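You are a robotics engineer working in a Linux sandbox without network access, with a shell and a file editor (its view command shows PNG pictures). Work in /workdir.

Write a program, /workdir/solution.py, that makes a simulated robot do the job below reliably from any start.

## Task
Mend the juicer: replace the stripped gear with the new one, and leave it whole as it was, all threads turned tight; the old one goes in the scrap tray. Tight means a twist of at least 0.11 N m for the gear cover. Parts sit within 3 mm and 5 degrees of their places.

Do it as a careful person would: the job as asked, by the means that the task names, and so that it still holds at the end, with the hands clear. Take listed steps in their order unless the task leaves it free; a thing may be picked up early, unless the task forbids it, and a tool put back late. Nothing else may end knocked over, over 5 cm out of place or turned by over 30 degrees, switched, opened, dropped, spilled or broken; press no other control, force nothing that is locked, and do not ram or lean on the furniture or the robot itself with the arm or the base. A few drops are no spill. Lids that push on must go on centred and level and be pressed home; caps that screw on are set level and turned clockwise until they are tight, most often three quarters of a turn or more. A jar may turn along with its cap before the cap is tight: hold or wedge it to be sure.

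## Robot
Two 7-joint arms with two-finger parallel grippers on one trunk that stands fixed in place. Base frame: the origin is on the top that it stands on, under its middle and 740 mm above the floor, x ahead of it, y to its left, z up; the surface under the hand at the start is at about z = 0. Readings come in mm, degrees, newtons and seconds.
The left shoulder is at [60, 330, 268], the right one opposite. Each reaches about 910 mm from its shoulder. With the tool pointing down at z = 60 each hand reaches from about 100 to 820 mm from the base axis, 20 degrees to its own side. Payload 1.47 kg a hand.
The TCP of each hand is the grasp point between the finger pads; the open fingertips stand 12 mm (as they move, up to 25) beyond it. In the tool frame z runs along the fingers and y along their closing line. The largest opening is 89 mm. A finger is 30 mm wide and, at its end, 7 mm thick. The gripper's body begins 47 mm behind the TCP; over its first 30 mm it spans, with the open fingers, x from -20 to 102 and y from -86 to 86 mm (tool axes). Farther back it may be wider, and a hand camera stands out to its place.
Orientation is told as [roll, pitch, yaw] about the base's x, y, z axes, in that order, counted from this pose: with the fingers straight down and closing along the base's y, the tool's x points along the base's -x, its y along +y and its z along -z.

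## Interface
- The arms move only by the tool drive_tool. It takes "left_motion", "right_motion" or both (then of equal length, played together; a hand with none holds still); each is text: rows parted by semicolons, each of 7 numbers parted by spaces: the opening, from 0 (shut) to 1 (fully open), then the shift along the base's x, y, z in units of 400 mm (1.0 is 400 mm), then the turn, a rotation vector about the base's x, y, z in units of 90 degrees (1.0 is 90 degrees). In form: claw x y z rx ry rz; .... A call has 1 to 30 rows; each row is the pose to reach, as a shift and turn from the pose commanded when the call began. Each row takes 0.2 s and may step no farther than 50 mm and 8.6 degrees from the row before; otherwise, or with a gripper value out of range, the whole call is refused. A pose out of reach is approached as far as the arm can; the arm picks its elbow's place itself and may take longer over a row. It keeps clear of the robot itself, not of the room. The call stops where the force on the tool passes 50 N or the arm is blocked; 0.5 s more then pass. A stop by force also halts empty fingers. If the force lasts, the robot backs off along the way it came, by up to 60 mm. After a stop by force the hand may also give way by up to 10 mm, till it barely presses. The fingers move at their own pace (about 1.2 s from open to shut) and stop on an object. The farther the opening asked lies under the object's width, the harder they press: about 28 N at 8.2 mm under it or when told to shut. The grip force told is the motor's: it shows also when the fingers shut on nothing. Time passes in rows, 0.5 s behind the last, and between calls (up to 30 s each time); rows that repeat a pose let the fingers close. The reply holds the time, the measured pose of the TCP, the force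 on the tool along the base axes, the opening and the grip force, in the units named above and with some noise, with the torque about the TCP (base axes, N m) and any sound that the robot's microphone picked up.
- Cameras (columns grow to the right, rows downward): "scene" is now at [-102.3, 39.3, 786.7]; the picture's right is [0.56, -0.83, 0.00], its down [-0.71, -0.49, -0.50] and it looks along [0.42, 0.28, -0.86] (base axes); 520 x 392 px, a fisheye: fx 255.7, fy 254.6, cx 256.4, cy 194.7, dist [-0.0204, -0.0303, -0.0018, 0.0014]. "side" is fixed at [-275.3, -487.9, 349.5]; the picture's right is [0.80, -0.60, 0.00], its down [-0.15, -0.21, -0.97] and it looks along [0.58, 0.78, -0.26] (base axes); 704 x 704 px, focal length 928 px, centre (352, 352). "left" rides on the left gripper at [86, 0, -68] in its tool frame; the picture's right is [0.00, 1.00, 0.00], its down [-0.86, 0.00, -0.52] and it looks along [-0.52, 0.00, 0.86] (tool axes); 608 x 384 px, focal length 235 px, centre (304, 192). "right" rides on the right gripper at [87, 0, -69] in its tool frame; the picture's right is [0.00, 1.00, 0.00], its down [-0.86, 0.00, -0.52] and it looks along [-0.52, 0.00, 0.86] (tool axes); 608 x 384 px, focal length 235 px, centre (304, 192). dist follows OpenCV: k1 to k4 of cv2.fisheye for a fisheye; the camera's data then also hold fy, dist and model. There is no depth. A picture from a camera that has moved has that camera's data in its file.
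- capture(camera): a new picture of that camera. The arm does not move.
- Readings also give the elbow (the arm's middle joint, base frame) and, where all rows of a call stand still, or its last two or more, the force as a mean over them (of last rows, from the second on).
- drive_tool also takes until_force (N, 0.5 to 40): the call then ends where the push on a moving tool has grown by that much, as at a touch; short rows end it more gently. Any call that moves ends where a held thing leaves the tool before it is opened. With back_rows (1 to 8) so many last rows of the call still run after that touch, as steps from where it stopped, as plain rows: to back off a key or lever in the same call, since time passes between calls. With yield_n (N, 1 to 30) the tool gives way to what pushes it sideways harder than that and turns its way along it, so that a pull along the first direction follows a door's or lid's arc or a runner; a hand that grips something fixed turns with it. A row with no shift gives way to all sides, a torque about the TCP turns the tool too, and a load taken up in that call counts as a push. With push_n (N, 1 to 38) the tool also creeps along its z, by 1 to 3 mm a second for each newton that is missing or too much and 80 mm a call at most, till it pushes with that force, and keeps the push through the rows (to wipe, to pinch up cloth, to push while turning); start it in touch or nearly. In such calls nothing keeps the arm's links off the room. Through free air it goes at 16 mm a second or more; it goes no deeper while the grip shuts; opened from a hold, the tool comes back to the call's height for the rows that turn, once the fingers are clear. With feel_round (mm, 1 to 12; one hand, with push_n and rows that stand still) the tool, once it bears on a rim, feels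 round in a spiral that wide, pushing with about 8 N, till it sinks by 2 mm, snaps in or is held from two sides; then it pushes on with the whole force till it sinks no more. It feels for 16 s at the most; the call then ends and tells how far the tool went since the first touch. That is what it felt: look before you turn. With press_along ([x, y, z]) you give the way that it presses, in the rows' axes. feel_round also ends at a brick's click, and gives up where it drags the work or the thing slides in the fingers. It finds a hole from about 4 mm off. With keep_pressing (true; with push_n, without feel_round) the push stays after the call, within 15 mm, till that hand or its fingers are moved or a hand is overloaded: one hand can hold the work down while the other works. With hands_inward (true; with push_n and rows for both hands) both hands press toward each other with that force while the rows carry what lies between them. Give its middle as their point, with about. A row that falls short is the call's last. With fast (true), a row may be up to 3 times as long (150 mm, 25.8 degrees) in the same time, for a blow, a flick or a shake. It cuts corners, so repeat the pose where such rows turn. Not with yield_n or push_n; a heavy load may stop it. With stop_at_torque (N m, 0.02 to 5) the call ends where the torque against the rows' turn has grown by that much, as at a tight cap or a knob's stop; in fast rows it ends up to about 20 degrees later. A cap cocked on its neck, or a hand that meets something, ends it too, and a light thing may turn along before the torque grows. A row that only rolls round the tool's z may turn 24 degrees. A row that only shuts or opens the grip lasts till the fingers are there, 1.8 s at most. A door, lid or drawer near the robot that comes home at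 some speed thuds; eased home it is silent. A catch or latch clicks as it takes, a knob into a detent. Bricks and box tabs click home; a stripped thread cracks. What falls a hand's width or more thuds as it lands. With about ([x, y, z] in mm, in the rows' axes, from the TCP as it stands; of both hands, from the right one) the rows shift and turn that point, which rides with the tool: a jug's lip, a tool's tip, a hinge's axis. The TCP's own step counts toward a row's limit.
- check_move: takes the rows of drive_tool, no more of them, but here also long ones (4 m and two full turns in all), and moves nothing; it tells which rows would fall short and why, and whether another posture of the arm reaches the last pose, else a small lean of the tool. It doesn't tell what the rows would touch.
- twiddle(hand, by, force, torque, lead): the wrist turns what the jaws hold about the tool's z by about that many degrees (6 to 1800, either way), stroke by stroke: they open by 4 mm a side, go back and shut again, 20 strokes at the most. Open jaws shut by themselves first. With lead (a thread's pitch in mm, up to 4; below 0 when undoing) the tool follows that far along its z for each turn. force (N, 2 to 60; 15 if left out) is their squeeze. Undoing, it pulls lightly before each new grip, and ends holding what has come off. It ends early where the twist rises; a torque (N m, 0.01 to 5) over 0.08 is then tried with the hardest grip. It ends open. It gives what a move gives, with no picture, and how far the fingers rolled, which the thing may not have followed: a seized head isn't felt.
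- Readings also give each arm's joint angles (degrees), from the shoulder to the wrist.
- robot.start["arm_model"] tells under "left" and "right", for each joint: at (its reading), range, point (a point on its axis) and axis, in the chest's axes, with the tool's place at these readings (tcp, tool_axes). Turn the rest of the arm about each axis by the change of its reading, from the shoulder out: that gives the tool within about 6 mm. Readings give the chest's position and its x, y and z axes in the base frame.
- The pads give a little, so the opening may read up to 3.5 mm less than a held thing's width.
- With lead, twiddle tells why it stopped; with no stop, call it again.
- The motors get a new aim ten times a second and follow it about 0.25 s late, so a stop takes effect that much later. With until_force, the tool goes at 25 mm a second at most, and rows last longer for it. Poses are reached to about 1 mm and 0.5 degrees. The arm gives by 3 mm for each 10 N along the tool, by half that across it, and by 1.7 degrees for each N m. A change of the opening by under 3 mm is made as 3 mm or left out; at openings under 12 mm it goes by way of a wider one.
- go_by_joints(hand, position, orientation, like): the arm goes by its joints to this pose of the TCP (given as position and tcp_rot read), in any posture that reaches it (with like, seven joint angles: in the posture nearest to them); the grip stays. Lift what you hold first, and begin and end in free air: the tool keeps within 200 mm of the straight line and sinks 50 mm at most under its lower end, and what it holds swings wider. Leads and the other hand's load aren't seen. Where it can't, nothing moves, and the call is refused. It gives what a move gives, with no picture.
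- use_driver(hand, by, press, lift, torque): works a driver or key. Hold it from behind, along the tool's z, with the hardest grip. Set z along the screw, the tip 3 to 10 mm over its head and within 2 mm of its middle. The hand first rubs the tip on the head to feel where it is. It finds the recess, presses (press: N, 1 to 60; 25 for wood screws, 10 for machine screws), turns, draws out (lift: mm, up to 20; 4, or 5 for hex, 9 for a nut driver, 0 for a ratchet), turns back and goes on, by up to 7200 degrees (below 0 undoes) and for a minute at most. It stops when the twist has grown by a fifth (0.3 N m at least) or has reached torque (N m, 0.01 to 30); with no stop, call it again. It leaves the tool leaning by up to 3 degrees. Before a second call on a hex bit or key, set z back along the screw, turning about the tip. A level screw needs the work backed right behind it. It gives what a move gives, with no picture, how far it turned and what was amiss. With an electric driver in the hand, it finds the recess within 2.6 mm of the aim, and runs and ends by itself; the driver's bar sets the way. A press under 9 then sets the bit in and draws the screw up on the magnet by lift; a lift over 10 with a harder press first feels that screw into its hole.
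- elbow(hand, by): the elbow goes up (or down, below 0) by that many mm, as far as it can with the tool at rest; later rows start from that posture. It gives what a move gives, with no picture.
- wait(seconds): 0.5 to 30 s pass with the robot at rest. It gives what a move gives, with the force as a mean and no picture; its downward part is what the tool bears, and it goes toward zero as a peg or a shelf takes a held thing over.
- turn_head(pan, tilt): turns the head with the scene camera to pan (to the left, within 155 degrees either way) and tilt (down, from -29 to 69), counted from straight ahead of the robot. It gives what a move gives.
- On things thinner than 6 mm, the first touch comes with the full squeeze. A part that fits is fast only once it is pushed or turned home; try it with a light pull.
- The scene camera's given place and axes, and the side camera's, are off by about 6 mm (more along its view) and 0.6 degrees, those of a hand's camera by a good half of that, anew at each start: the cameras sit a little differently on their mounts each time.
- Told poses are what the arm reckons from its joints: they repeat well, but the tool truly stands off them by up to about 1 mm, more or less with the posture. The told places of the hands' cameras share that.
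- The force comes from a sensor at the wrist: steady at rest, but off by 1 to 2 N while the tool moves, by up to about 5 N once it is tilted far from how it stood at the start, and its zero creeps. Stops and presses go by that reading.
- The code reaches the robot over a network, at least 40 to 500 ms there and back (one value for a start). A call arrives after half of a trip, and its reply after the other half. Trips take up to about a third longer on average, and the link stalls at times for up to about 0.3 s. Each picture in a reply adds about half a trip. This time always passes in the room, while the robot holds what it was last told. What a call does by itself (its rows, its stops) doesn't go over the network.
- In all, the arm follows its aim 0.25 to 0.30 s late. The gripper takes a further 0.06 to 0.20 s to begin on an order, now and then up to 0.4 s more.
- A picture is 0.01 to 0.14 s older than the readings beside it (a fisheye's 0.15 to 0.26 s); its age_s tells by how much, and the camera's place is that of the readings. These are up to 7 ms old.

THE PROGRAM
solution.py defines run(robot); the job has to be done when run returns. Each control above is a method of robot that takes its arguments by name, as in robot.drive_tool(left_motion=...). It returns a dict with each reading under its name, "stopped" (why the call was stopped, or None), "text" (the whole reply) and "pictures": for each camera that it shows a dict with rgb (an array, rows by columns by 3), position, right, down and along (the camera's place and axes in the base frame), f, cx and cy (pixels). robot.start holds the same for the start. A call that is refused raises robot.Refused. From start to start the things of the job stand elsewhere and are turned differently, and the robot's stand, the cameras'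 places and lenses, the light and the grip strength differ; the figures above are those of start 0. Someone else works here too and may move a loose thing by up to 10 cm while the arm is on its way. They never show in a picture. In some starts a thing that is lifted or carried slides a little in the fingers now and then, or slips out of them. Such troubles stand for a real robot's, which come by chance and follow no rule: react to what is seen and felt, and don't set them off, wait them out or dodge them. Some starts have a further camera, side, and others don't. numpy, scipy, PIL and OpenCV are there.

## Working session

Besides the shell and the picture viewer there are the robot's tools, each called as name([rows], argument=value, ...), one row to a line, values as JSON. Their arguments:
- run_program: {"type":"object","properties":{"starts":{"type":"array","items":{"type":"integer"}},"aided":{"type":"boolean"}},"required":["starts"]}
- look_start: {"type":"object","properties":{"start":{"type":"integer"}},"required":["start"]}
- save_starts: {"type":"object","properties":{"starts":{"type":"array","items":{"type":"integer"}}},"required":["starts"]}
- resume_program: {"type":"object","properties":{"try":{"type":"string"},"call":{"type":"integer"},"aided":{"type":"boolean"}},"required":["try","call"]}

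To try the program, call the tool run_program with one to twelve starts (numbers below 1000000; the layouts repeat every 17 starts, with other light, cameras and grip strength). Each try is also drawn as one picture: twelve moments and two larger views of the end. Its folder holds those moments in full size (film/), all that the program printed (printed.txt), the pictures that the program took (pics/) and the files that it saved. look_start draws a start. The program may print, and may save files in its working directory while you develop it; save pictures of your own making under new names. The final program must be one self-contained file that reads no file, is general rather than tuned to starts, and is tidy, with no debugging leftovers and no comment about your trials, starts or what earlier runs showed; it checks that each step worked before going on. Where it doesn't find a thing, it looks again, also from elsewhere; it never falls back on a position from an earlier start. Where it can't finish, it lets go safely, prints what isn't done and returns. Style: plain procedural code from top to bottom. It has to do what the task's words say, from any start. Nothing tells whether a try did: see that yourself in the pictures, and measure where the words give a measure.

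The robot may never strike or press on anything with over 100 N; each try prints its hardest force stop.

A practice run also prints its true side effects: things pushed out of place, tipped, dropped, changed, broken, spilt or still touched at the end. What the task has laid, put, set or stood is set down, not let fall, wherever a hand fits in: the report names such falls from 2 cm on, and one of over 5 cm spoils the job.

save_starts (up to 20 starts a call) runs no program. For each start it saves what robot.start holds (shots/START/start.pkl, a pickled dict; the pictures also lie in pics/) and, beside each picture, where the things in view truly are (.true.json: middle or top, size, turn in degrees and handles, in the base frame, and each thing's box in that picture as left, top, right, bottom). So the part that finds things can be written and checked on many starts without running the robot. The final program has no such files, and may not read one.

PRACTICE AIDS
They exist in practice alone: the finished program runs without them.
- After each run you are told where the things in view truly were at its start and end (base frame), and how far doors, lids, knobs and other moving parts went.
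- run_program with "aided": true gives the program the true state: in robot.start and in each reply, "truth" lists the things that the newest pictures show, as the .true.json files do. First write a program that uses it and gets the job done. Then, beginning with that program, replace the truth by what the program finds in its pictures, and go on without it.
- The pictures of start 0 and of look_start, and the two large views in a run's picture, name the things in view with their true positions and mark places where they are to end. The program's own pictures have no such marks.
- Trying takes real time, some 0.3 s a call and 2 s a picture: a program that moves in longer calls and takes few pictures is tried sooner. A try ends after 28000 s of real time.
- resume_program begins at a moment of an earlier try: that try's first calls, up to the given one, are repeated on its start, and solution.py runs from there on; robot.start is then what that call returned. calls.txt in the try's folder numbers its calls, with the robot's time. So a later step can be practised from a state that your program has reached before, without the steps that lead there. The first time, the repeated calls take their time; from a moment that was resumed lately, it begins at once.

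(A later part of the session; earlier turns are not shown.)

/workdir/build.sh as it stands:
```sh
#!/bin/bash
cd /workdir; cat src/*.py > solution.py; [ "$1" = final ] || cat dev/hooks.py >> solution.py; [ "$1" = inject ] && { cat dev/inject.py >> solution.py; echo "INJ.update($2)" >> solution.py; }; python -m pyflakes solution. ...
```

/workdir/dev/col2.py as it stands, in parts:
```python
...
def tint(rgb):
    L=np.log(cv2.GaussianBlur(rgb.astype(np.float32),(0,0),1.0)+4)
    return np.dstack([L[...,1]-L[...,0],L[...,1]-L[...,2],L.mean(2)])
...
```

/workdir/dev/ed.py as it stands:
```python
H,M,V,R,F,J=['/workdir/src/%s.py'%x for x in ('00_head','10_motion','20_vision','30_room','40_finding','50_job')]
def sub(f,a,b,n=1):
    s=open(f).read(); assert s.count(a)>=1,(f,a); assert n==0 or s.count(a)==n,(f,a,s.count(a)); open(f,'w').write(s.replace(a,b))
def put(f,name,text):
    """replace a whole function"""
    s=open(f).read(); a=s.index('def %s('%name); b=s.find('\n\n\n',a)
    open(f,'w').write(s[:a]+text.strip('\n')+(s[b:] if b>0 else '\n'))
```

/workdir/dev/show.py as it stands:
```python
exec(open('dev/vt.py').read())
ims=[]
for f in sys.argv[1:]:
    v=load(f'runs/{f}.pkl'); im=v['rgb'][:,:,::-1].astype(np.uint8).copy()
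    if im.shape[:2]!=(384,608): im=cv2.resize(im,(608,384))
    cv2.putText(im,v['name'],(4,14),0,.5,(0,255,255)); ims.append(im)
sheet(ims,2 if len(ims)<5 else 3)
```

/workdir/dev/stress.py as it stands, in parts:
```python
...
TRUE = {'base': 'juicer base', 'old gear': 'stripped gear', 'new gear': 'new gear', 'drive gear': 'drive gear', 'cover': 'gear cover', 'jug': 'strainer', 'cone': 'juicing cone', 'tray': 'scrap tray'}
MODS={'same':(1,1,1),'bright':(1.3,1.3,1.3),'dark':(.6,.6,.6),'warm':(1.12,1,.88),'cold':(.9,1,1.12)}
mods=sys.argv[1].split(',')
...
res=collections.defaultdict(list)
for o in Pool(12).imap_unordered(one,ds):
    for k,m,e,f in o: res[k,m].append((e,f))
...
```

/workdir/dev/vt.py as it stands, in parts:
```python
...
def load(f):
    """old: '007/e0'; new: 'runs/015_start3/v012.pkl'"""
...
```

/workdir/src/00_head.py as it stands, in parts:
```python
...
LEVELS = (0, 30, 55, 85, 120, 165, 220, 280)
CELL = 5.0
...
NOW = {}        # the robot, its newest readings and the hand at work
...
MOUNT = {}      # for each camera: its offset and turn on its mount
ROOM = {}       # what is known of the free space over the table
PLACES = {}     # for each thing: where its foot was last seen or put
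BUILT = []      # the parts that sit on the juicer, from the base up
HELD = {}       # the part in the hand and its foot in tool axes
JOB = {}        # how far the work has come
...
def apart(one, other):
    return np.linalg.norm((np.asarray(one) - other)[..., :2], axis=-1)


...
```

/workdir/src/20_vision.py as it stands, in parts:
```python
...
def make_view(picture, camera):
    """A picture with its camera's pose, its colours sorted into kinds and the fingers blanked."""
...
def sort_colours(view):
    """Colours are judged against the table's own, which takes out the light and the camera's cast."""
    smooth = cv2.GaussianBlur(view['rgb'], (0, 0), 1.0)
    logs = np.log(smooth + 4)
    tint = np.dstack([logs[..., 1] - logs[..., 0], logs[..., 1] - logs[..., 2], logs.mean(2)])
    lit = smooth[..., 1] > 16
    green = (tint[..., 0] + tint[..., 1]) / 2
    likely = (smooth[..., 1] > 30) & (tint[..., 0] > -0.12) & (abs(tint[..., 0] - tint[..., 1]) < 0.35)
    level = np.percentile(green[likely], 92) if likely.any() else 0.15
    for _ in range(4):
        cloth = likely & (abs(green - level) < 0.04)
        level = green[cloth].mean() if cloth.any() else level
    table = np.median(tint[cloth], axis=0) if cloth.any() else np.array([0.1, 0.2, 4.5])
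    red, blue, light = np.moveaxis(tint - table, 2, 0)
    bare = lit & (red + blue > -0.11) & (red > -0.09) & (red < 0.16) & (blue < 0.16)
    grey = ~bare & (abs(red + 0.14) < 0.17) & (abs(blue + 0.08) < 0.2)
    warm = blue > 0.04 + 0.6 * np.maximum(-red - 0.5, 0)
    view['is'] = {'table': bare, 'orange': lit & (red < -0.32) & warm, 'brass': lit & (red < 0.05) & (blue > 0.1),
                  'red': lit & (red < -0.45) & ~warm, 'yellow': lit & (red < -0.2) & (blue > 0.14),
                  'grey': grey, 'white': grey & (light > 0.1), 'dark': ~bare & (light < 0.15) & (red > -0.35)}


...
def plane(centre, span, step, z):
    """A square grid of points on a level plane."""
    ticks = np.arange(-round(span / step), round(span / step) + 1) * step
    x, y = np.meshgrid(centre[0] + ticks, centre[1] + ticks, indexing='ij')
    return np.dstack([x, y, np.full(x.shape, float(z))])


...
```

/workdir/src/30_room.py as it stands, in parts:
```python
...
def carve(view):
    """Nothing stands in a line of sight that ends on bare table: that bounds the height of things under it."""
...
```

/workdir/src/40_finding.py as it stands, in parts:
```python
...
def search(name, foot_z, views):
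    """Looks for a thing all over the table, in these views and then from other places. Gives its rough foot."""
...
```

```bash
cd /workdir && python - <<'E'
exec(open('dev/ed.py').read())
sub(V,"(tint[..., 0] > -0.12) & (abs(tint[..., 0] - tint[..., 1]) < 0.35)","(tint[..., 0] > -0.17) & (abs(tint[..., 1] - tint[..., 0] - 0.1) < 0.42)")
sub(V,"""    view['is'] = {'table': bare, 'orange': lit & (red < -0.32) & warm, 'brass': lit & (red < 0.05) & (blue > 0.1),
                  'red': lit & (red < -0.45) & ~warm, 'yellow': lit & (red < -0.2) & (blue > 0.14),
""","""    washed_out = (smooth[..., 0] > 235) & (blue > 0.1)
    view['is'] = {'table': bare, 'orange': lit & (red < -0.32) & warm | washed_out,
                  'red': lit & (red < -0.45) & ~warm, 'yellow': lit & (red < -0.2) & (blue > 0.14) | washed_out,
                  'brass': lit & (red < 0.05) & (blue > 0.1),
""")
E
sed -i "s/'cold':(.9,1,1.12)/'cold':(.9,1,1.12),'glare':(1.6,1.6,1.6)/; s/Pool(12)/Pool(2)/" dev/stress.py; time OMP_NUM_THREADS=1 python dev/stress.py same,bright,warm,cold,glare '031_*' '038_*'
```

```text
ex base up             n   2 | same miss 0 off 0 | bright miss 0 off 0 | warm miss 0 off 0 | cold miss 0 off 0 | glare miss 0 off 0
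ex cone                n  47 | same miss 0 off 0 | bright miss 0 off 0 | warm miss 0 off 0 | cold miss 0 off 0 | glare miss 0 off 0
ex cone up             n  47 | same miss 0 off 0 | bright miss 0 off 0 | warm miss 0 off 0 | cold miss 0 off 0 | glare miss 0 off 0
ex cover               n  48 | same miss 0 off 0 | bright miss 0 off 0 | warm miss 0 off 0 | cold miss 0 off 0 | glare miss 0 off 0
ex cover up            n  46 | same miss 0 off 0 | bright miss 0 off 0 | warm miss 0 off 0 | cold miss 0 off 0 | glare miss 0 off 0
ex drive gear          n  46 | same miss 0 off 0 | bright miss 0 off 0 | warm miss 0 off 0 | cold miss 0 off 0 | glare miss 0 off 0
ex drive gear up       n  46 | same miss 0 off 0 | bright miss 0 off 0 | warm miss 0 off 0 | cold miss 0 off 0 | glare miss 0 off 0
ex jug                 n  25 | same miss 0 off 0 | bright miss 0 off 0 | warm miss 0 off 0 | cold miss 0 off 0 | glare miss 0 off 0
ex jug up              n  31 | same miss 0 off 0 | bright miss 0 off 0 | warm miss 0 off 0 | cold miss 0 off 0 | glare miss 0 off 0
ex jug up raw          n  26 | same miss 0 off 0 | bright miss 0 off 0 | warm miss 0 off 0 | cold miss 0 off 0 | glare miss 0 off 0
ex new gear            n  27 | same miss 0 off 0 | bright miss 0 off 0 | warm miss 0 off 0 | cold miss 0 off 0 | glare miss 0 off 0
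ex new gear raw        n   1 | same miss 0 off 0 | bright miss 0 off 0 | warm miss 0 off 0 | cold miss 0 off 0 | glare miss 0 off 0
ex new gear up         n  23 | same miss 0 off 0 | bright miss 0 off 0 | warm miss 0 off 0 | cold miss 0 off 0 | glare miss 0 off 0
ex old gear            n  23 | same miss 0 off 0 | bright miss 0 off 0 | warm miss 0 off 0 | cold miss 0 off 0 | glare miss 0 off 0
ex old gear up         n  23 | same miss 0 off 0 | bright miss 0 off 0 | warm miss 0 off 0 | cold miss 0 off 0 | glare miss 0 off 0
ex old gear up raw     n   1 | same miss 0 off 0 | bright miss 0 off 0 | warm miss 0 off 0 | cold miss 0 off 0 | glare miss 0 off 0
handle find_hand       n  74 | same miss 6 off 0 | bright miss 6 off 0 | warm miss 6 off 0 | cold miss 6 off 0 | glare miss 6 off 0
       same:031s100/v008 same:031s99/v007 same:031s99/v009 bright:031s100/v008 bright:031s99/v007 bright:031s99/v009 warm:031s100/v008 warm:031s99/v007 warm:031s99/v009 cold:031s100/v008 cold:031s99/v007 cold:031s99/v009 glare:031s100/v008 glare:031s99/v007 glare:031s99/v009
handle over_hand       n  55 | same miss 0 off 0 | bright miss 0 off 0 | warm miss 0 off 0 | cold miss 0 off 0 | glare miss 0 off 0
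oh jug                 n  23 | same miss 0 off 0 | bright miss 0 off 0 | warm miss 0 off 0 | cold miss 0 off 0 | glare miss 0 off 0
oh jug up              n  32 | same miss 0 off 0 | bright miss 0 off 0 | warm miss 0 off 0 | cold miss 0 off 0 | glare miss 0 off 0
pin base up            n  46 | same miss 0 off 0 | bright miss 0 off 0 | warm miss 0 off 0 | cold miss 0 off 0 | glare miss 0 off 0
pin base up raw        n   1 | same miss 0 off 0 | bright miss 0 off 0 | warm miss 0 off 0 | cold miss 0 off 0 | glare miss 0 off 0
regrip                 n 134 | same miss 0 off 0 | bright miss 0 off 0 | warm miss 0 off 0 | cold miss 0 off 0 | glare miss 0 off 0
scrapped               n  23 | same miss 0 off 0 | bright miss 0 off 0 | warm miss 0 off 0 | cold miss 0 off 0 | glare miss 0 off 0
seat base up           n  69 | same miss 0 off 0 | bright miss 0 off 0 | warm miss 0 off 0 | cold miss 0 off 0 | glare miss 0 off 0
seat jug up            n  23 | same miss 0 off 0 | bright miss 0 off 0 | warm miss 0 off 0 | cold miss 0 off 0 | glare miss 0 off 0
tray                   n  23 | same miss 0 off 0 | bright miss 0 off 0 | warm miss 0 off 0 | cold miss 0 off 0 | glare miss 0 off 0
real	3m21.471s
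user	6m22.424s
sys	0m10.643s
```

```bash
cd /workdir && ls shots | wc -l; ls shots/100; cat > dev/stress2.py <<'E'
import sys,pickle,glob,json,numpy as np,cv2,collections
from multiprocessing import Pool
src=''.join(open('src/'+f).read() for f in ['00_head.py','10_motion.py','20_vision.py','30_room.py','40_finding.py','50_job.py']); exec(src)
cv2.setNumThreads(1)
MODS={'same':(1,1,1),'bright':(1.4,1.4,1.4),'dark':(.6,.6,.6),'warm':(1.1,1,.9),'cold':(.9,1,1.1)}
class Stop(Exception): pass
def look_round(): raise Stop()
def one(d):
    s=pickle.load(open(d+'/start.pkl','rb')); T={}
    for f in glob.glob(d+'/pics/*.true.json'):
        j=json.load(open(f))
        for t in (j if isinstance(j,list) else j.get('things',j.get('truth',[]))):
            if 'centre' in t: T[t['name']]=t['centre']
    out=[]
    for m in MODS:
        for tb in (NOW,ROOM,PLACES,HELD,JOB): tb.clear()
        NOW.update(s); MOUNT.update({c:np.zeros(6) for c in ('scene','left','right')})
        grid=plane((250,0),800,CELL,0); ROOM.update(grid=grid,top=np.full(grid.shape[:2],float(LEVELS[-1])),known=[],yaws={},misses=[],lookouts=0)
        BUILT[:]=['base','old gear','drive gear','cover','jug','cone']
        views=[]
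        for c in ('scene','left','right'):
            pic=dict(s['pictures'][c]); pic['rgb']=np.clip(np.asarray(pic['rgb'],float)*MODS[m],0,255).round(); views.append(make_view(pic,c)); carve(views[-1])
        for name,tn,z in (('jug','juicer base',89),('new gear','new gear',0),('tray','scrap tray',0)):
            try: f=search(name,z,views)
            except Stop: out.append((name,m,'miss',d)); continue
            PLACES[name]=f
            out.append((name,m,'?' if tn not in T else 'ok' if apart(f,T[tn])<45 else 'WRONG',d))
    return out
res=collections.defaultdict(collections.Counter); bad=[]
for o in Pool(2).imap_unordered(one,sorted(glob.glob('shots/*'))):
    for n,m,r,d in o:
        res[n,m][r]+=1
        if r in('WRONG','?'): bad.append((n,m,r,d[6:]))
for k in sorted(res): print(k,dict(res[k]))
print(bad)
E
time OMP_NUM_THREADS=1 python dev/stress2.py
```

```text
54
pics
start.pkl
('jug', 'bright') {'ok': 54}
('jug', 'cold') {'ok': 54}
('jug', 'dark') {'ok': 54}
('jug', 'same') {'ok': 54}
('jug', 'warm') {'ok': 54}
('new gear', 'bright') {'ok': 54}
('new gear', 'cold') {'ok': 54}
('new gear', 'dark') {'ok': 54}
('new gear', 'same') {'ok': 54}
('new gear', 'warm') {'ok': 54}
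('tray', 'bright') {'ok': 41, '?': 13}
('tray', 'cold') {'ok': 41, '?': 13}
('tray', 'dark') {'ok': 41, '?': 13}
('tray', 'same') {'ok': 41, '?': 13}
('tray', 'warm') {'ok': 41, '?': 13}
[('tray', 'same', '?', '10'), ('tray', 'bright', '?', '10'), ('tray', 'dark', '?', '10'), ('tray', 'warm', '?', '10'), ('tray', 'cold', '?', '10'), ('tray', 'same', '?', '109'), ('tray', 'bright', '?', '109'), ('tray', 'dark', '?', '109'), ('tray', 'warm', '?', '109'), ('tray', 'cold', '?', '109'), ('tray', 'same', '?', '110'), ('tray', 'bright', '?', '110'), ('tray', 'dark', '?', '110'), ('tray', 'warm', '?', '110'), ('tray', 'cold', '?', '110'), ('tray', 'same', '?', '111'), ('tray', 'bright', '?', '111'), ('tray', 'dark', '?', '111'), ('tray', 'warm', '?', '111'), ('tray', 'cold', '?', '111'), ('tray', 'same', '?', '112'), ('tray', 'bright', '?', '112'), ('tray', 'dark', '?', '112'), ('tray', 'warm', '?', '112'), ('tray', 'cold', '?', '112'), ('tray', 'same', '?', '126'), ('tray', 'bright', '?', '126'), ('tray', 'dark', '?', '126'), ('tray', 'warm', '?', '126'), ('tray', 'cold', '?', '126'), ('tray', 'same', '?', '128'), ('tray', 'bright', '?', '128'), ('tray', 'dark', '?', '128'), ('tray', 'warm', '?', '128'), ('tray', 'cold', '?', '128'), ('tray', 'same', '?', '129'), ('tray', 'bright', '?', '129'), ('tray', 'dark', '?', '129'), ('tray', 'warm', '?', '129'), ('tray', 'cold', '?', '129'), ('tray', 'same', '?', '13'), ('tray', 'bright', '?', '13'), ('tray', 'dark', '?', '13'), ('tray', 'warm', '?', '13'), ('tray', 'cold', '?', '13'), ('tray', 'same', '?', '135'), ('tray', 'bright', '?', '135'), ('tray', 'dark', '?', '135'), ('tray', 'warm', '?', '135'), ('tray', 'cold', '?', '135'), ('tray', 'same', '?', '14'), ('tray', 'bright', '?', '14'), ('tray', 'dark', '?', '14'), ('tray', 'warm',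 '?', '14'), ('tray', 'cold', '?', '14'), ('tray', 'same', '?', '5'), ('tray', 'bright', '?', '5'), ('tray', 'dark', '?', '5'), ('tray', 'warm', '?', '5'), ('tray', 'cold', '?', '5'), ('tray', 'same', '?', '9'), ('tray', 'bright', '?', '9'), ('tray', 'dark', '?', '9'), ('tray', 'warm', '?', '9'), ('tray', 'cold', '?', '9')]
real	1m23.308s
user	2m34.824s
sys	0m8.933s
```

```bash
cd /workdir && ./build.sh
```

```text
1657 solution.py
```

run_program(starts=[108,112,113,114,115,116,117,118,119,120,121,122], aided=true)

```text
start 108: the program ran to its end; ended at 462 s after 306 calls; force stops 0; side effects: none; picture: runs/039_start108/film.png
truly, at the start (base frame, mm): juicer base middle [310.0, -61.0, 40.0], turned 74.0 degrees; new gear middle [332.0, -243.0, 10.0], turned 148.0 degrees; juice jug middle [313.0, -51.0, 115.0], turned 74.0 degrees; strainer middle [310.0, -61.0, 147.0], turned 74.0 degrees; juicing cone middle [310.0, -61.0, 165.0], turned 74.0 degrees; gear cover middle [310.0, -61.0, 87.0], turned 74.0 degrees; press scrap top [165.0, 46.0, 4.0], turned -142.0 degrees; scrap tray middle [165.0, 46.0, 13.0], turned -142.0 degrees
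truly, at the end (base frame, mm): juicer base middle [310.0, -61.0, 40.0], turned 74.0 degrees; new gear middle [320.0, -29.0, 72.0], turned 88.0 degrees; juice jug middle [315.0, -51.0, 115.0], turned 74.0 degrees; strainer middle [312.0, -62.0, 147.0], turned 74.0 degrees; juicing cone middle [310.0, -61.0, 165.0], turned 74.0 degrees; gear cover middle [310.0, -61.0, 87.0], turned -73.0 degrees; stripped gear middle [162.0, 47.0, 13.0], turned 134.0 degrees; press scrap top [165.0, 46.0, 4.0], turned -142.0 degrees; scrap tray middle [165.0, 46.0, 13.0], turned -142.0 degrees; ring gear middle [-14.0, 127.0, 29.0], turned 135.0 degrees
Done. The gear cover took a twist of 0.18 N m.
end 306 calls 39 pics 727 s real; cpu 14

start 112: the program ran to its end; ended at 501 s after 316 calls; force stops 0; side effects: none; picture: runs/039_start112/film.png
truly, at the start (base frame, mm): juicer base middle [170.0, 182.0, 40.0], turned -86.0 degrees; new gear middle [241.0, -51.0, 10.0], turned 81.0 degrees; juice jug middle [171.0, 171.0, 115.0], turned -86.0 degrees; strainer middle [170.0, 182.0, 147.0], turned -86.0 degrees; juicing cone middle [170.0, 182.0, 165.0], turned -86.0 degrees; gear cover middle [170.0, 182.0, 87.0], turned -86.0 degrees; press scrap top [235.0, -200.0, 4.0], turned -90.0 degrees; juicer leaflet middle [489.0, 417.0, 133.0], turned -99.0 degrees
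truly, at the end (base frame, mm): juicer base middle [170.0, 182.0, 40.0], turned -86.0 degrees; new gear middle [173.0, 148.0, 72.0], turned 82.0 degrees; juice jug middle [171.0, 171.0, 115.0], turned -85.0 degrees; strainer middle [170.0, 182.0, 147.0], turned -85.0 degrees; juicing cone middle [170.0, 182.0, 165.0], turned -86.0 degrees; gear cover middle [170.0, 182.0, 87.0], turned -85.0 degrees; stripped gear middle [239.0, -199.0, 14.0], turned -86.0 degrees; press scrap top [235.0, -200.0, 4.0], turned -90.0 degrees; juicer leaflet middle [489.0, 417.0, 133.0], turned -99.0 degrees
Done. The gear cover took a twist of 0.18 N m.
end 316 calls 41 pics 717 s real; cpu 15

start 113: the program ran to its end; ended at 614 s after 341 calls; force stops 0; side effects: none; picture: runs/039_start113/film.png
truly, at the start (base frame, mm): juicer base middle [182.0, 25.0, 40.0], turned -90.0 degrees; new gear middle [186.0, -96.0, 10.0], turned -29.0 degrees; drive gear middle [181.0, 25.0, 122.0], turned -90.0 degrees; juice jug middle [182.0, 14.0, 115.0], turned -90.0 degrees; strainer middle [181.0, 25.0, 147.0], turned -90.0 degrees; juicing cone middle [181.0, 25.0, 165.0], turned -90.0 degrees; gear cover middle [182.0, 25.0, 87.0], turned -90.0 degrees; press scrap top [251.0, -274.0, 4.0], turned -152.0 degrees; juicer leaflet middle [463.0, 252.0, 133.0], turned -98.0 degrees; scrap tray middle [251.0, -274.0, 13.0], turned -152.0 degrees
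truly, at the end (base frame, mm): juicer base middle [181.0, 25.0, 40.0], turned -90.0 degrees; new gear middle [182.0, -9.0, 72.0], turned 12.0 degrees; drive gear middle [182.0, 25.0, 122.0], turned -89.0 degrees; juice jug middle [182.0, 14.0, 115.0], turned -90.0 degrees; strainer middle [183.0, 25.0, 147.0], turned -88.0 degrees; juicing cone middle [182.0, 25.0, 165.0], turned 22.0 degrees; gear cover middle [181.0, 25.0, 87.0], turned -40.0 degrees; stripped gear middle [252.0, -275.0, 14.0], turned -120.0 degrees; press scrap top [251.0, -274.0, 4.0], turned -152.0 degrees; juicer leaflet middle [463.0, 252.0, 133.0], turned -98.0 degrees; scrap tray middle [251.0, -274.0, 13.0], turned -152.0 degrees
#33 !! move cone table/put_aside/set_down the hand was stopped on its way: stopped in row 9 (right han
#288 !! move jug base/bring_to_seat the hand was stopped on its way: stopped in row 5 (right han
Done. The gear cover took a twist of 0.17 N m.
end 341 calls 48 pics 841 s real; cpu 16

start 114: the program ran to its end; ended at 535 s after 338 calls; force stops 0; side effects: none; picture: runs/039_start114/film.png
truly, at the start (base frame, mm): juicer base middle [347.0, 184.0, 40.0], turned -108.0 degrees; new gear middle [95.0, -49.0, 10.0], turned -167.0 degrees; juice jug middle [344.0, 174.0, 115.0], turned -108.0 degrees; strainer middle [347.0, 184.0, 147.0], turned -108.0 degrees; juicing cone middle [347.0, 184.0, 165.0], turned -108.0 degrees; gear cover middle [347.0, 184.0, 87.0], turned -108.0 degrees; press scrap top [206.0, 39.0, 4.0], turned 111.0 degrees; scrap tray middle [206.0, 39.0, 13.0], turned 111.0 degrees; juicer leaflet middle [659.0, 142.0, 133.0], turned -141.0 degrees
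truly, at the end (base frame, mm): juicer base middle [347.0, 184.0, 40.0], turned -108.0 degrees; new gear middle [336.0, 151.0, 72.0], turned -1.0 degrees; juice jug middle [343.0, 174.0, 115.0], turned -108.0 degrees; strainer middle [347.0, 184.0, 147.0], turned -108.0 degrees; juicing cone middle [347.0, 184.0, 165.0], turned -158.0 degrees; gear cover middle [347.0, 184.0, 87.0], turned -62.0 degrees; stripped gear middle [204.0, 34.0, 13.0], turned 163.0 degrees; press scrap top [206.0, 39.0, 4.0], turned 110.0 degrees; scrap tray middle [206.0, 39.0, 13.0], turned 110.0 degrees; juicer leaflet middle [659.0, 142.0, 133.0], turned -141.0 degrees
#285 !! move jug base/bring_to_seat the hand was stopped on its way: stopped in row 5 (right han
Done. The gear cover took a twist of 0.17 N m.
end 338 calls 47 pics 769 s real; cpu 16

start 115: the program ran to its end; ended at 482 s after 305 calls; force stops 0; side effects: none; picture: runs/039_start115/film.png
truly, at the start (base frame, mm): juicer base middle [328.0, -125.0, 40.0], turned 90.0 degrees; new gear middle [139.0, -89.0, 10.0], turned 149.0 degrees; juice jug middle [328.0, -114.0, 115.0], turned 90.0 degrees; strainer middle [328.0, -125.0, 147.0], turned 90.0 degrees; juicing cone middle [328.0, -125.0, 165.0], turned 90.0 degrees; gear cover middle [328.0, -125.0, 87.0], turned 90.0 degrees; press scrap top [159.0, 52.0, 4.0], turned -144.0 degrees; juicer leaflet middle [314.0, -588.0, 133.0], turned 147.0 degrees; scrap tray middle [159.0, 52.0, 13.0], turned -144.0 degrees
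truly, at the end (base frame, mm): juicer base middle [328.0, -125.0, 40.0], turned 90.0 degrees; new gear middle [328.0, -92.0, 72.0], turned 74.0 degrees; juice jug middle [328.0, -114.0, 115.0], turned 91.0 degrees; strainer middle [328.0, -125.0, 147.0], turned 91.0 degrees; juicing cone middle [328.0, -126.0, 165.0], turned 90.0 degrees; gear cover middle [328.0, -125.0, 87.0], turned -57.0 degrees; stripped gear middle [156.0, 49.0, 14.0], turned 88.0 degrees; press scrap top [159.0, 52.0, 4.0], turned -144.0 degrees; scrap tray middle [159.0, 52.0, 13.0], turned -144.0 degrees
Done. The gear cover took a twist of 0.17 N m.
end 305 calls 39 pics 721 s real; cpu 15

start 116: the program ran to its end; ended at 693 s after 402 calls; force stops 0; side effects: none; picture: runs/039_start116/film.png
truly, at the start (base frame, mm): juicer base middle [406.0, -54.0, 40.0], turned 138.0 degrees; new gear middle [135.0, 82.0, 10.0], turned 21.0 degrees; juice jug middle [398.0, -46.0, 115.0], turned 138.0 degrees; strainer middle [406.0, -54.0, 147.0], turned 138.0 degrees; juicing cone middle [406.0, -54.0, 165.0], turned 138.0 degrees; gear cover middle [406.0, -54.0, 87.0], turned 138.0 degrees; press scrap top [127.0, -57.0, 4.0], turned 132.0 degrees; juicer leaflet middle [369.0, -486.0, 133.0], turned 137.0 degrees; scrap tray middle [127.0, -57.0, 13.0], turned 132.0 degrees
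truly, at the end (base frame, mm): juicer base middle [406.0, -54.0, 40.0], turned 138.0 degrees; new gear middle [381.0, -31.0, 72.0], turned 112.0 degrees; juice jug middle [398.0, -47.0, 115.0], turned 138.0 degrees; strainer middle [406.0, -54.0, 147.0], turned 138.0 degrees; juicing cone middle [406.0, -54.0, 165.0], turned 108.0 degrees; gear cover middle [406.0, -54.0, 87.0], turned 156.0 degrees; stripped gear middle [128.0, -62.0, 14.0], turned 152.0 degrees; press scrap top [127.0, -57.0, 4.0], turned 132.0 degrees; scrap tray middle [127.0, -57.0, 13.0], turned 132.0 degrees
#149 !! move old gear tray/put_in_tray the hand was stopped on its way: stopped in row 20 (right ha
#172 !! move old gear tray/put_in_tray the hand was stopped on its way: stopped in row 25 (right ha
#195 !! move old gear tray/put_in_tray the hand was stopped on its way: stopped in row 25 (right ha
#218 !! move old gear tray/put_in_tray the hand was stopped on its way: stopped in row 25 (right ha
Done. The gear cover took a twist of 0.19 N m.
end 402 calls 56 pics 925 s real; cpu 19

start 117: the program ran to its end; ended at 574 s after 333 calls; force stops 0; side effects: none; picture: runs/039_start117/film.png
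truly, at the start (base frame, mm): juicer base middle [193.0, 58.0, 40.0], turned -52.0 degrees; new gear middle [109.0, -83.0, 10.0], turned -84.0 degrees; juice jug middle [199.0, 49.0, 115.0], turned -52.0 degrees; strainer middle [193.0, 58.0, 147.0], turned -52.0 degrees; juicing cone middle [193.0, 58.0, 165.0], turned -52.0 degrees; gear cover middle [193.0, 58.0, 87.0], turned -52.0 degrees; press scrap top [192.0, -216.0, 4.0], turned 104.0 degrees; scrap tray middle [192.0, -216.0, 13.0], turned 104.0 degrees; juicer leaflet middle [573.0, 262.0, 133.0], turned -88.0 degrees; ring gear middle [220.0, -400.0, 29.0], turned -90.0 degrees
truly, at the end (base frame, mm): juicer base middle [193.0, 58.0, 40.0], turned -52.0 degrees; new gear middle [214.0, 31.0, 72.0], turned 137.0 degrees; drive gear middle [193.0, 58.0, 122.0], turned -8.0 degrees; juice jug middle [199.0, 48.0, 115.0], turned -53.0 degrees; strainer middle [193.0, 57.0, 147.0], turned -53.0 degrees; juicing cone middle [193.0, 57.0, 165.0], turned -34.0 degrees; gear cover middle [193.0, 58.0, 87.0], turned 13.0 degrees; stripped gear middle [197.0, -213.0, 14.0], turned 157.0 degrees; press scrap top [192.0, -216.0, 4.0], turned 104.0 degrees; scrap tray middle [192.0, -216.0, 13.0], turned 104.0 degrees
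Done. The gear cover took a twist of 0.17 N m.
end 333 calls 48 pics 769 s real; cpu 16

start 118: the program ran to its end; ended at 466 s after 314 calls; force stops 0; side effects: none; picture: runs/039_start118/film.png
truly, at the start (base frame, mm): juicer base middle [133.0, 186.0, 40.0], turned -30.0 degrees; new gear middle [271.0, -17.0, 10.0], turned -83.0 degrees; juice jug middle [142.0, 181.0, 115.0], turned -30.0 degrees; strainer middle [133.0, 186.0, 147.0], turned -30.0 degrees; juicing cone middle [133.0, 186.0, 165.0], turned -30.0 degrees; gear cover middle [133.0, 186.0, 87.0], turned -30.0 degrees; press scrap top [342.0, 130.0, 4.0], turned -73.0 degrees; scrap tray middle [342.0, 130.0, 13.0], turned -73.0 degrees; planet carrier middle [421.0, 371.0, 23.0], turned 45.0 degrees; ring gear middle [410.0, 297.0, 29.0], turned 45.0 degrees; nylon planet gear middle [467.0, 424.0, 19.0], turned 45.0 degrees; steel planet gear middle [502.0, 460.0, 19.0], turned 45.0 degrees; nylon planet gear middle [502.0, 389.0, 19.0], turned 45.0 degrees; gear board middle [474.0, 361.0, 12.0], turned 135.0 degrees; wear plate middle [484.0, 308.0, 23.0], turned 45.0 degrees; steel planet gear middle [537.0, 424.0, 19.0], turned 45.0 degrees
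truly, at the end (base frame, mm): juicer base middle [133.0, 186.0, 40.0], turned -30.0 degrees; new gear middle [162.0, 169.0, 72.0], turned -157.0 degrees; juice jug middle [143.0, 181.0, 115.0], turned -30.0 degrees; strainer middle [133.0, 186.0, 147.0], turned -30.0 degrees; juicing cone middle [133.0, 186.0, 165.0], turned -30.0 degrees; gear cover middle [133.0, 186.0, 87.0], turned -114.0 degrees; stripped gear middle [341.0, 131.0, 14.0], turned -30.0 degrees; press scrap top [342.0, 130.0, 4.0], turned -73.0 degrees; scrap tray middle [342.0, 130.0, 13.0], turned -73.0 degrees; ring gear middle [410.0, 297.0, 29.0], turned 45.0 degrees; planet carrier middle [421.0, 371.0, 23.0], turned 45.0 degrees; wear plate middle [484.0, 308.0, 23.0], turned 45.0 degrees; juicer leaflet middle [-234.0, 13.0, 133.0], turned 50.0 degrees
Done. The gear cover took a twist of 0.16 N m.
end 314 calls 41 pics 724 s real; cpu 14

start 119: the program ran to its end; ended at 497 s after 305 calls; force stops 0; side effects: none; picture: runs/039_start119/film.png
truly, at the start (base frame, mm): juicer base middle [311.0, 192.0, 40.0], turned -115.0 degrees; new gear middle [165.0, 159.0, 10.0], turned -47.0 degrees; juice jug middle [306.0, 182.0, 115.0], turned -115.0 degrees; strainer middle [311.0, 192.0, 147.0], turned -115.0 degrees; juicing cone middle [311.0, 192.0, 165.0], turned -115.0 degrees; gear cover middle [311.0, 192.0, 87.0], turned -115.0 degrees; press scrap top [185.0, -50.0, 4.0], turned -90.0 degrees; juicer leaflet middle [464.0, 534.0, 133.0], turned -85.0 degrees; scrap tray middle [185.0, -50.0, 13.0], turned -90.0 degrees; ring gear middle [220.0, -200.0, 29.0], turned -90.0 degrees; planet carrier middle [265.0, -260.0, 23.0], turned -90.0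 degrees
truly, at the end (base frame, mm): juicer base middle [311.0, 192.0, 40.0], turned -115.0 degrees; new gear middle [296.0, 161.0, 72.0], turned 58.0 degrees; juice jug middle [306.0, 182.0, 115.0], turned -116.0 degrees; strainer middle [311.0, 192.0, 147.0], turned -116.0 degrees; juicing cone middle [311.0, 192.0, 165.0], turned -115.0 degrees; gear cover middle [311.0, 192.0, 87.0], turned -66.0 degrees; stripped gear middle [183.0, -48.0, 13.0], turned -176.0 degrees; press scrap top [185.0, -50.0, 4.0], turned -90.0 degrees; scrap tray middle [185.0, -50.0, 13.0], turned -90.0 degrees; juicer leaflet middle [464.0, 534.0, 133.0], turned -85.0 degrees
Done. The gear cover took a twist of 0.16 N m.
end 305 calls 40 pics 694 s real; cpu 15

start 120: the program ran to its end; ended at 628 s after 470 calls; force stops 0; side effects: none; picture: runs/039_start120/film.png
truly, at the start (base frame, mm): juicer base middle [284.0, 180.0, 40.0], turned -60.0 degrees; new gear middle [43.0, 108.0, 10.0], turned 102.0 degrees; juice jug middle [289.0, 171.0, 115.0], turned -60.0 degrees; strainer middle [284.0, 180.0, 147.0], turned -60.0 degrees; juicing cone middle [284.0, 180.0, 165.0], turned -60.0 degrees; gear cover middle [284.0, 180.0, 87.0], turned -60.0 degrees; press scrap top [185.0, -50.0, 4.0], turned -90.0 degrees; juicer leaflet middle [546.0, 422.0, 133.0], turned -90.0 degrees; scrap tray middle [185.0, -50.0, 13.0], turned -90.0 degrees; ring gear middle [220.0, -200.0, 29.0], turned -90.0 degrees
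truly, at the end (base frame, mm): juicer base middle [284.0, 180.0, 40.0], turned -60.0 degrees; new gear middle [301.0, 151.0, 72.0], turned 133.0 degrees; drive gear middle [284.0, 180.0, 122.0], turned -1.0 degrees; juice jug middle [358.0, -1.0, 26.0], turned -60.0 degrees; strainer middle [354.0, 8.0, 58.0], turned -60.0 degrees; juicing cone middle [441.0, 145.0, 26.0], turned -120.0 degrees; gear cover middle [222.0, 57.0, 25.0], turned 162.0 degrees; stripped gear middle [191.0, -48.0, 14.0], turned -50.0 degrees; press scrap top [185.0, -51.0, 4.0], turned -90.0 degrees; scrap tray middle [185.0, -51.0, 13.0], turned -90.0 degrees; ring gear middle [220.0, -200.0, 29.0], turned -90.0 degrees; planet carrier middle [265.0, -260.0, 23.0], turned -90.0 degrees; wear plate middle [175.0, -260.0, 23.0], turned -90.0 degrees; gear board middle [220.0, -290.0, 12.0], turned 0.0 degrees
#214 !! move cover base/bring_to_seat the cover left the fingers
#238 !! recover cover/check_part cover/examine cover the cover is not where it was
#269 !! move cover base/grip cover the fingers did not shut on the cover
#290 !! move cover base/grip cover the fingers did not shut on the cover
#306 !! move cover base/grip cover the fingers did not shut on the cover
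#327 !! move cover base/grip cover the fingers did not shut on the cover
#353 !! move cover base/grip cover the fingers did not shut on the cover
#374 !! move cover base/grip cover the fingers did not shut on the cover
#395 !! move cover base/grip cover the fingers did not shut on the cover
Stopped because the fingers did not shut on the cover.
Not done: not fitted or not tight: cover, jug, cone.
end 470 calls 108 pics 829 s real; cpu 35

start 121: the program ran to its end; ended at 545 s after 352 calls; force stops 0; side effects: none; picture: runs/039_start121/film.png
truly, at the start (base frame, mm): juicer base middle [403.0, -263.0, 40.0], turned -134.0 degrees; new gear middle [151.0, -245.0, 10.0], turned 99.0 degrees; juice jug middle [396.0, -271.0, 115.0], turned -134.0 degrees; strainer middle [403.0, -263.0, 147.0], turned -134.0 degrees; juicing cone middle [403.0, -263.0, 165.0], turned -134.0 degrees; gear cover middle [403.0, -263.0, 87.0], turned -134.0 degrees; press scrap top [235.0, -400.0, 4.0], turned -90.0 degrees; juicer leaflet middle [577.0, 110.0, 133.0], turned -106.0 degrees; scrap tray middle [235.0, -400.0, 13.0], turned -90.0 degrees; ring gear middle [270.0, -550.0, 29.0], turned -90.0 degrees
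truly, at the end (base frame, mm): juicer base middle [403.0, -263.0, 40.0], turned -134.0 degrees; new gear middle [379.0, -288.0, 72.0], turned -150.0 degrees; juice jug middle [395.0, -272.0, 115.0], turned -133.0 degrees; strainer middle [403.0, -264.0, 147.0], turned -133.0 degrees; juicing cone middle [403.0, -263.0, 165.0], turned -134.0 degrees; gear cover middle [403.0, -263.0, 87.0], turned -84.0 degrees; stripped gear middle [238.0, -399.0, 14.0], turned -149.0 degrees; press scrap top [235.0, -400.0, 4.0], turned -90.0 degrees; scrap tray middle [235.0, -400.0, 13.0], turned -90.0 degrees; ring gear middle [270.0, -550.0, 29.0], turned -90.0 degrees; planet carrier middle [315.0, -610.0, 23.0], turned -90.0 degrees; juicer leaflet middle [577.0, 110.0, 133.0], turned -106.0 degrees
Done. The gear cover took a twist of 0.18 N m.
end 352 calls 48 pics 789 s real; cpu 16

start 122: the program ran to its end; ended at 492 s after 305 calls; force stops 0; side effects: none; picture: runs/039_start122/film.png
truly, at the start (base frame, mm): juicer base middle [241.0, 227.0, 40.0], turned -93.0 degrees; new gear middle [142.0, 119.0, 10.0], turned -168.0 degrees; juice jug middle [240.0, 216.0, 115.0], turned -93.0 degrees; strainer middle [241.0, 227.0, 147.0], turned -93.0 degrees; juicing cone middle [241.0, 227.0, 165.0], turned -93.0 degrees; gear cover middle [241.0, 227.0, 87.0], turned -93.0 degrees; press scrap top [185.0, -50.0, 4.0], turned -90.0 degrees; juicer leaflet middle [483.0, 534.0, 133.0], turned -87.0 degrees; scrap tray middle [185.0, -50.0, 13.0], turned -90.0 degrees; ring gear middle [220.0, -200.0, 29.0], turned -90.0 degrees
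truly, at the end (base frame, mm): juicer base middle [241.0, 227.0, 40.0], turned -93.0 degrees; new gear middle [239.0, 193.0, 72.0], turned 147.0 degrees; juice jug middle [241.0, 216.0, 115.0], turned -93.0 degrees; strainer middle [241.0, 227.0, 147.0], turned -93.0 degrees; juicing cone middle [241.0, 227.0, 165.0], turned -93.0 degrees; gear cover middle [241.0, 227.0, 87.0], turned -83.0 degrees; stripped gear middle [191.0, -47.0, 14.0], turned -93.0 degrees; press scrap top [185.0, -50.0, 4.0], turned -90.0 degrees; scrap tray middle [185.0, -50.0, 13.0], turned -90.0 degrees; juicer leaflet middle [483.0, 534.0, 133.0], turned -87.0 degrees
Done. The gear cover took a twist of 0.17 N m.
end 305 calls 40 pics 697 s real; cpu 14
```

```bash
cd /workdir && cat dev/lg.sh; dev/lg.sh 039 120 200 50 210; echo ======; dev/lg.sh 039 116 140 45 260; python dev/show.py 039_start120/v029 039_start120/v030 039_start120/v031 039_start120/v032 039_start120/v040 039_start120/v044
```

```text
#!/bin/bash
# lg.sh run start [from-call] [lines]
f=/workdir/runs/$1_start$2/log.txt
sed -e "s/^ *//" -e "s/(\(left\|right\)_motion /(/" -e "s/, / /g" -e 's/-0\.0\b/0/g' -e 's/\.0\b//g' $f | grep -v '^< fit_part' | awk -v s="#${3:-1} " 'index($0,s)==1{p=1} p' | head -${4:-80} | cut -c1-${5:-210}
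#200 t297.4 drive ((2)) [283.5 180.4 217.2] [0 0.1 -0.3] F [0 0.2 -0.4] M [-0.02 0.01 0] w 35.6 J7 -94.2 
#201 capture v029
< recognise drive gear [282.9 180.5 70] = [283.2 180.4 70] err [-0.8 -0.6]
< examine drive gear = {..} 
> move cover base
> grip cover
> examine cover
#202 check_move every row is in reach
GAP 51 examine cover
#203 t301 drive ((11)) [499.9 40.6 112.6] [0.1 0.2 -0.3] F [-0.2 0.3 0] M [-0.04 -0.04 -0.01] w 53.6 J7 -116.4 
#204 capture v030
< recognise cover [499.1 40.4 0] = [499.3 40.3 0] err [-0.7 0.3]
< examine cover = {..} 
#205 t302.4 drive ((3)) [499.2 40.6 75.5] [0.1 0.1 -0.3] F [-0.1 -0.2 0.4] M [0.04 -0.01 0] w 53.6 J7 -114.8 
#206 t303.7 drive ((3) (until_force 4.00)) [498.8 40.4 62.7] [0.1 0.1 -0.2] F [0 -0.2 0.3] M [0.05 0.01 0.02] w 53.6 J7 -114.3 
#207 t305.3 drive ((2)) [499.3 40.6 62.5] [-0.1 0 0.2] F [-0.1 0.5 0.2] M [-0.06 -0.01 0] w 37.4 J7 -114.5 
> lift 
#208 t306.7 drive ((4) (until_force 9.00)) [499.6 40.5 80] [-0.1 -0.1 0.2] F [0.1 0.2 -0.8] M [-0.02 0.02 0] w 37.4 J7 -115.3 
H gear cover in tool [-0.3 0.6 38] tilt 0 footz 17
> bring_to_seat 
#209 check_move every row is in reach
GAP 45 bring_to_seat 
> look_at_seat -0.10 268.50
#210 check_move every row is in reach
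#211 t310.3 drive ((14)) [343.7 180.4 268.4] [0 -0.2 0.1] F [0.3 0.1 -0.6] M [0 0.05 0] w 37.4 J7 -101.4 
H gear cover in tool [-0.1 0.6 43.4] tilt 1 footz 200
#212 capture v031
< recognise base [283.9 180.4 0] = [283.1 180.6 0] err [-0.9 0.6]
< pin_direction [283.1 180.6 0] = None 
#213 t312.1 drive ((3)) [282.5 180.1 267.8] [0 -0.1 -0.1] F [-0.4 0.2 -0.7] M [-0.02 -0.05 0] w 37.4 J7 -96.4 
H gear cover in tool [-0.4 0.9 43.8] tilt 0 footz 199
#214 t313.3 drive ((30) (until_force 3.00)) [283 180.7 259.2] [0 -0.2 -0.1] F [-0.3 0.2 -0.5] M [-0.01 -0.03 0] w 0 J7 -96.1 stopped in row 4 (right hand): the held thing left the tool; the commanded pose is no
H gear cover in tool [43.5 -102.8 190] tilt 138 footz 4
!! Trouble('the cover left the fingers')
> recover cover
> free_the_hand 
#215 t315.1 drive ((2)) [283 180.7 259.1] [0 -0.2 -0.1] F [-0.2 0.1 -0.3] M [0 -0.04 0.01] w 54.4 J7 -96.1 heard: thud
T juice jug [358 -1 26] tilt 0 yaw -60 footz 0 moved 2
T strainer [354 8 58] tilt 0 yaw -60 footz 44 moved 4
T gear cover [222 57 25] tilt 177 yaw 162 footz -3 moved 52
#216 t316.2 drive ((2)) [282.8 180.8 260.2] [0 -0.2 -0.1] F [0.1 0.1 -0.3] M [0 0.02 0] w 54.4 J7 -96.2 
> find_again cover
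#217 t317.4 drive ((3)) [282.4 180.4 329.3] [0 -0.2 -0.1] F [0 0.4 -0.1] M [-0.05 0 0] w 54.4 J7 -97.9 
#218 capture v032
< recognise cover [283.2 180.7 0] 220 = [225.5 56.4 0] err [3.5 -0.6]
> check_part cover
> examine cover
#219 check_move every row is in reach
GAP 17 examine cover
#220 t320.6 drive ((11)) [224.9 55.9 114.6] [0.2 0.1 29.8] F [-0.1 0.7 0.1] M [-0.1 -0.03 0.01] w 54.4 J7 -126.1 
======
#140 check_move every row is in reach
GAP 76 examine old gear
#141 t244.5 drive ((5)) [382.2 -32 164.7] [0 0.3 -0.2] F [-0.2 0 -0.1] M [0 -0.03 -0.01] w 21.6 J7 -137.3 
#142 capture v020
< recognise old gear [381.7 -31.4 62] = [381.3 -31.5 62] err [0.3 -0.5]
< examine old gear = {..} 
< recognise base [406.4 -54.4 0] = [406.7 -54.4 0] err [0.7 -0.4]
#143 t246.8 drive ((4)) [381.5 -31.1 111.8] [-0.1 0 0.2] F [-0.4 -0.1 -0.1] M [0.03 -0.07 0] w 21.6 J7 -136.8 
#144 t249.8 drive ((11) (until_force 2.50)) [381.6 -31 93.2] [-0.2 0 0.2] F [-0.3 0.1 0.4] M [-0.02 -0.03 -0.01] w 21.6 J7 -136.6 
#145 t251.6 drive ((2)) [381.6 -31.1 93.1] [-0.1 0 0.2] F [-0.3 0.2 -0.2] M [-0.02 -0.06 -0.01] w 13.2 J7 -136.6 
> lift 
#146 t254 drive ((8) (until_force 9.00)) [381.7 -31.3 130.7] [-0.1 -0.1 0.3] F [-0.4 0 -0.6] M [-0.01 -0.06 -0.01] w 13.2 J7 -137.1 
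H stripped gear in tool [0.7 0.3 21.7] tilt 0 footz 99
> put_in_tray 
#147 check_move every row is in reach
GAP 5 put_in_tray 
#148 check_move every row is in reach
#149 t260.4 drive ((20)) [115.8 -72.2 167.4] [-0.4 -0.4 -105] F [-0.1 -0.1 -0.4] M [0.01 -0.03 0] w 13.2 J7 -18.8 the right upper arm leant on something up to 62 N | hardest press of base trunk or arm so far: 61 N | stops so far: 1 | stopped in row 20 (right h
H stripped gear in tool [0.1 -0.7 22.4] tilt 0 footz 136
!! Trouble('the hand was stopped on its way: stopped in row 20 (right hand): the arm was blocked (upper arm on something outside); the commanded pose is now the measured one')
> recover old gear
> free_the_hand 
> lift 
> put_aside 
#150 check_move every row is in reach
GAP 23 put_aside 
> set_down [545.1 -80.3 31.6] -75.00 0.00
#151 t266.7 drive ((26)) [544.8 -80.3 53.3] [0 -0.1 -75.2] F [-0.3 0 -0.2] M [0 -0.05 -0.01] w 13.2 J7 -72.8 hardest press of base trunk or arm so far: 61 N | stops so far: 1
H stripped gear in tool [1.5 -0.4 21.3] tilt 0 footz 22
#152 t269.8 drive ((12) (until_force 3.00)) [545.3 -79.9 31.2] [0 0 -75.2] F [-0.2 0.1 0.4] M [-0.01 -0.06 0] w 13.2 J7 -72.3 hardest press of base trunk or arm so far: 61 N | stops so far: 1
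H stripped gear in tool [0.9 -0.1 21.2] tilt 0 footz 0
> let_go 0.00
#153 t271.4 drive ((2)) [545.3 -79.9 31.1] [0 0 -75.2] F [-0.3 0.1 0] M [-0.01 -0.05 0] w 22.4 J7 -72.3 hardest press of base trunk or arm so far: 61 N | stops so far: 1
H stripped gear in tool [0.9 -0.1 22.1] tilt 0 footz 0
#154 t273.1 drive ((5)) [544.7 -79.7 103] [0 0 -75.2] F [-0.1 -0.3 -0.5] M [0.05 -0.02 0] w 22.4 J7 -73.5 hardest press of base trunk or arm so far: 61 N | stops so far: 1
> find_again old gear
#155 t275.6 drive ((8)) [544.8 -80.1 330.1] [0 0 -75.2] F [-0.4 0 -0.2] M [0 -0.06 -0.01] w 22.4 J7 -75.4 hardest press of base trunk or arm so far: 61 N | stops so far: 1
#156 capture v021
< recognise old gear [545.2 -79.6 0] 220 = [544.7 -80.1 0] err [-0.3 -1.1]
> check_part old gear
> examine old gear
#157 check_move every row is in reach
GAP 22 examine old gear
#158 t278.8 drive ((8)) [544.5 -79.8 102.6] [0 0 -75.2] F [-0.3 0 -0.1] M [0 -0.07 -0.01] w 22.4 J7 -73.1 hardest press of base trunk or arm so far: 61 N | stops so far: 1
#159 capture v022
```

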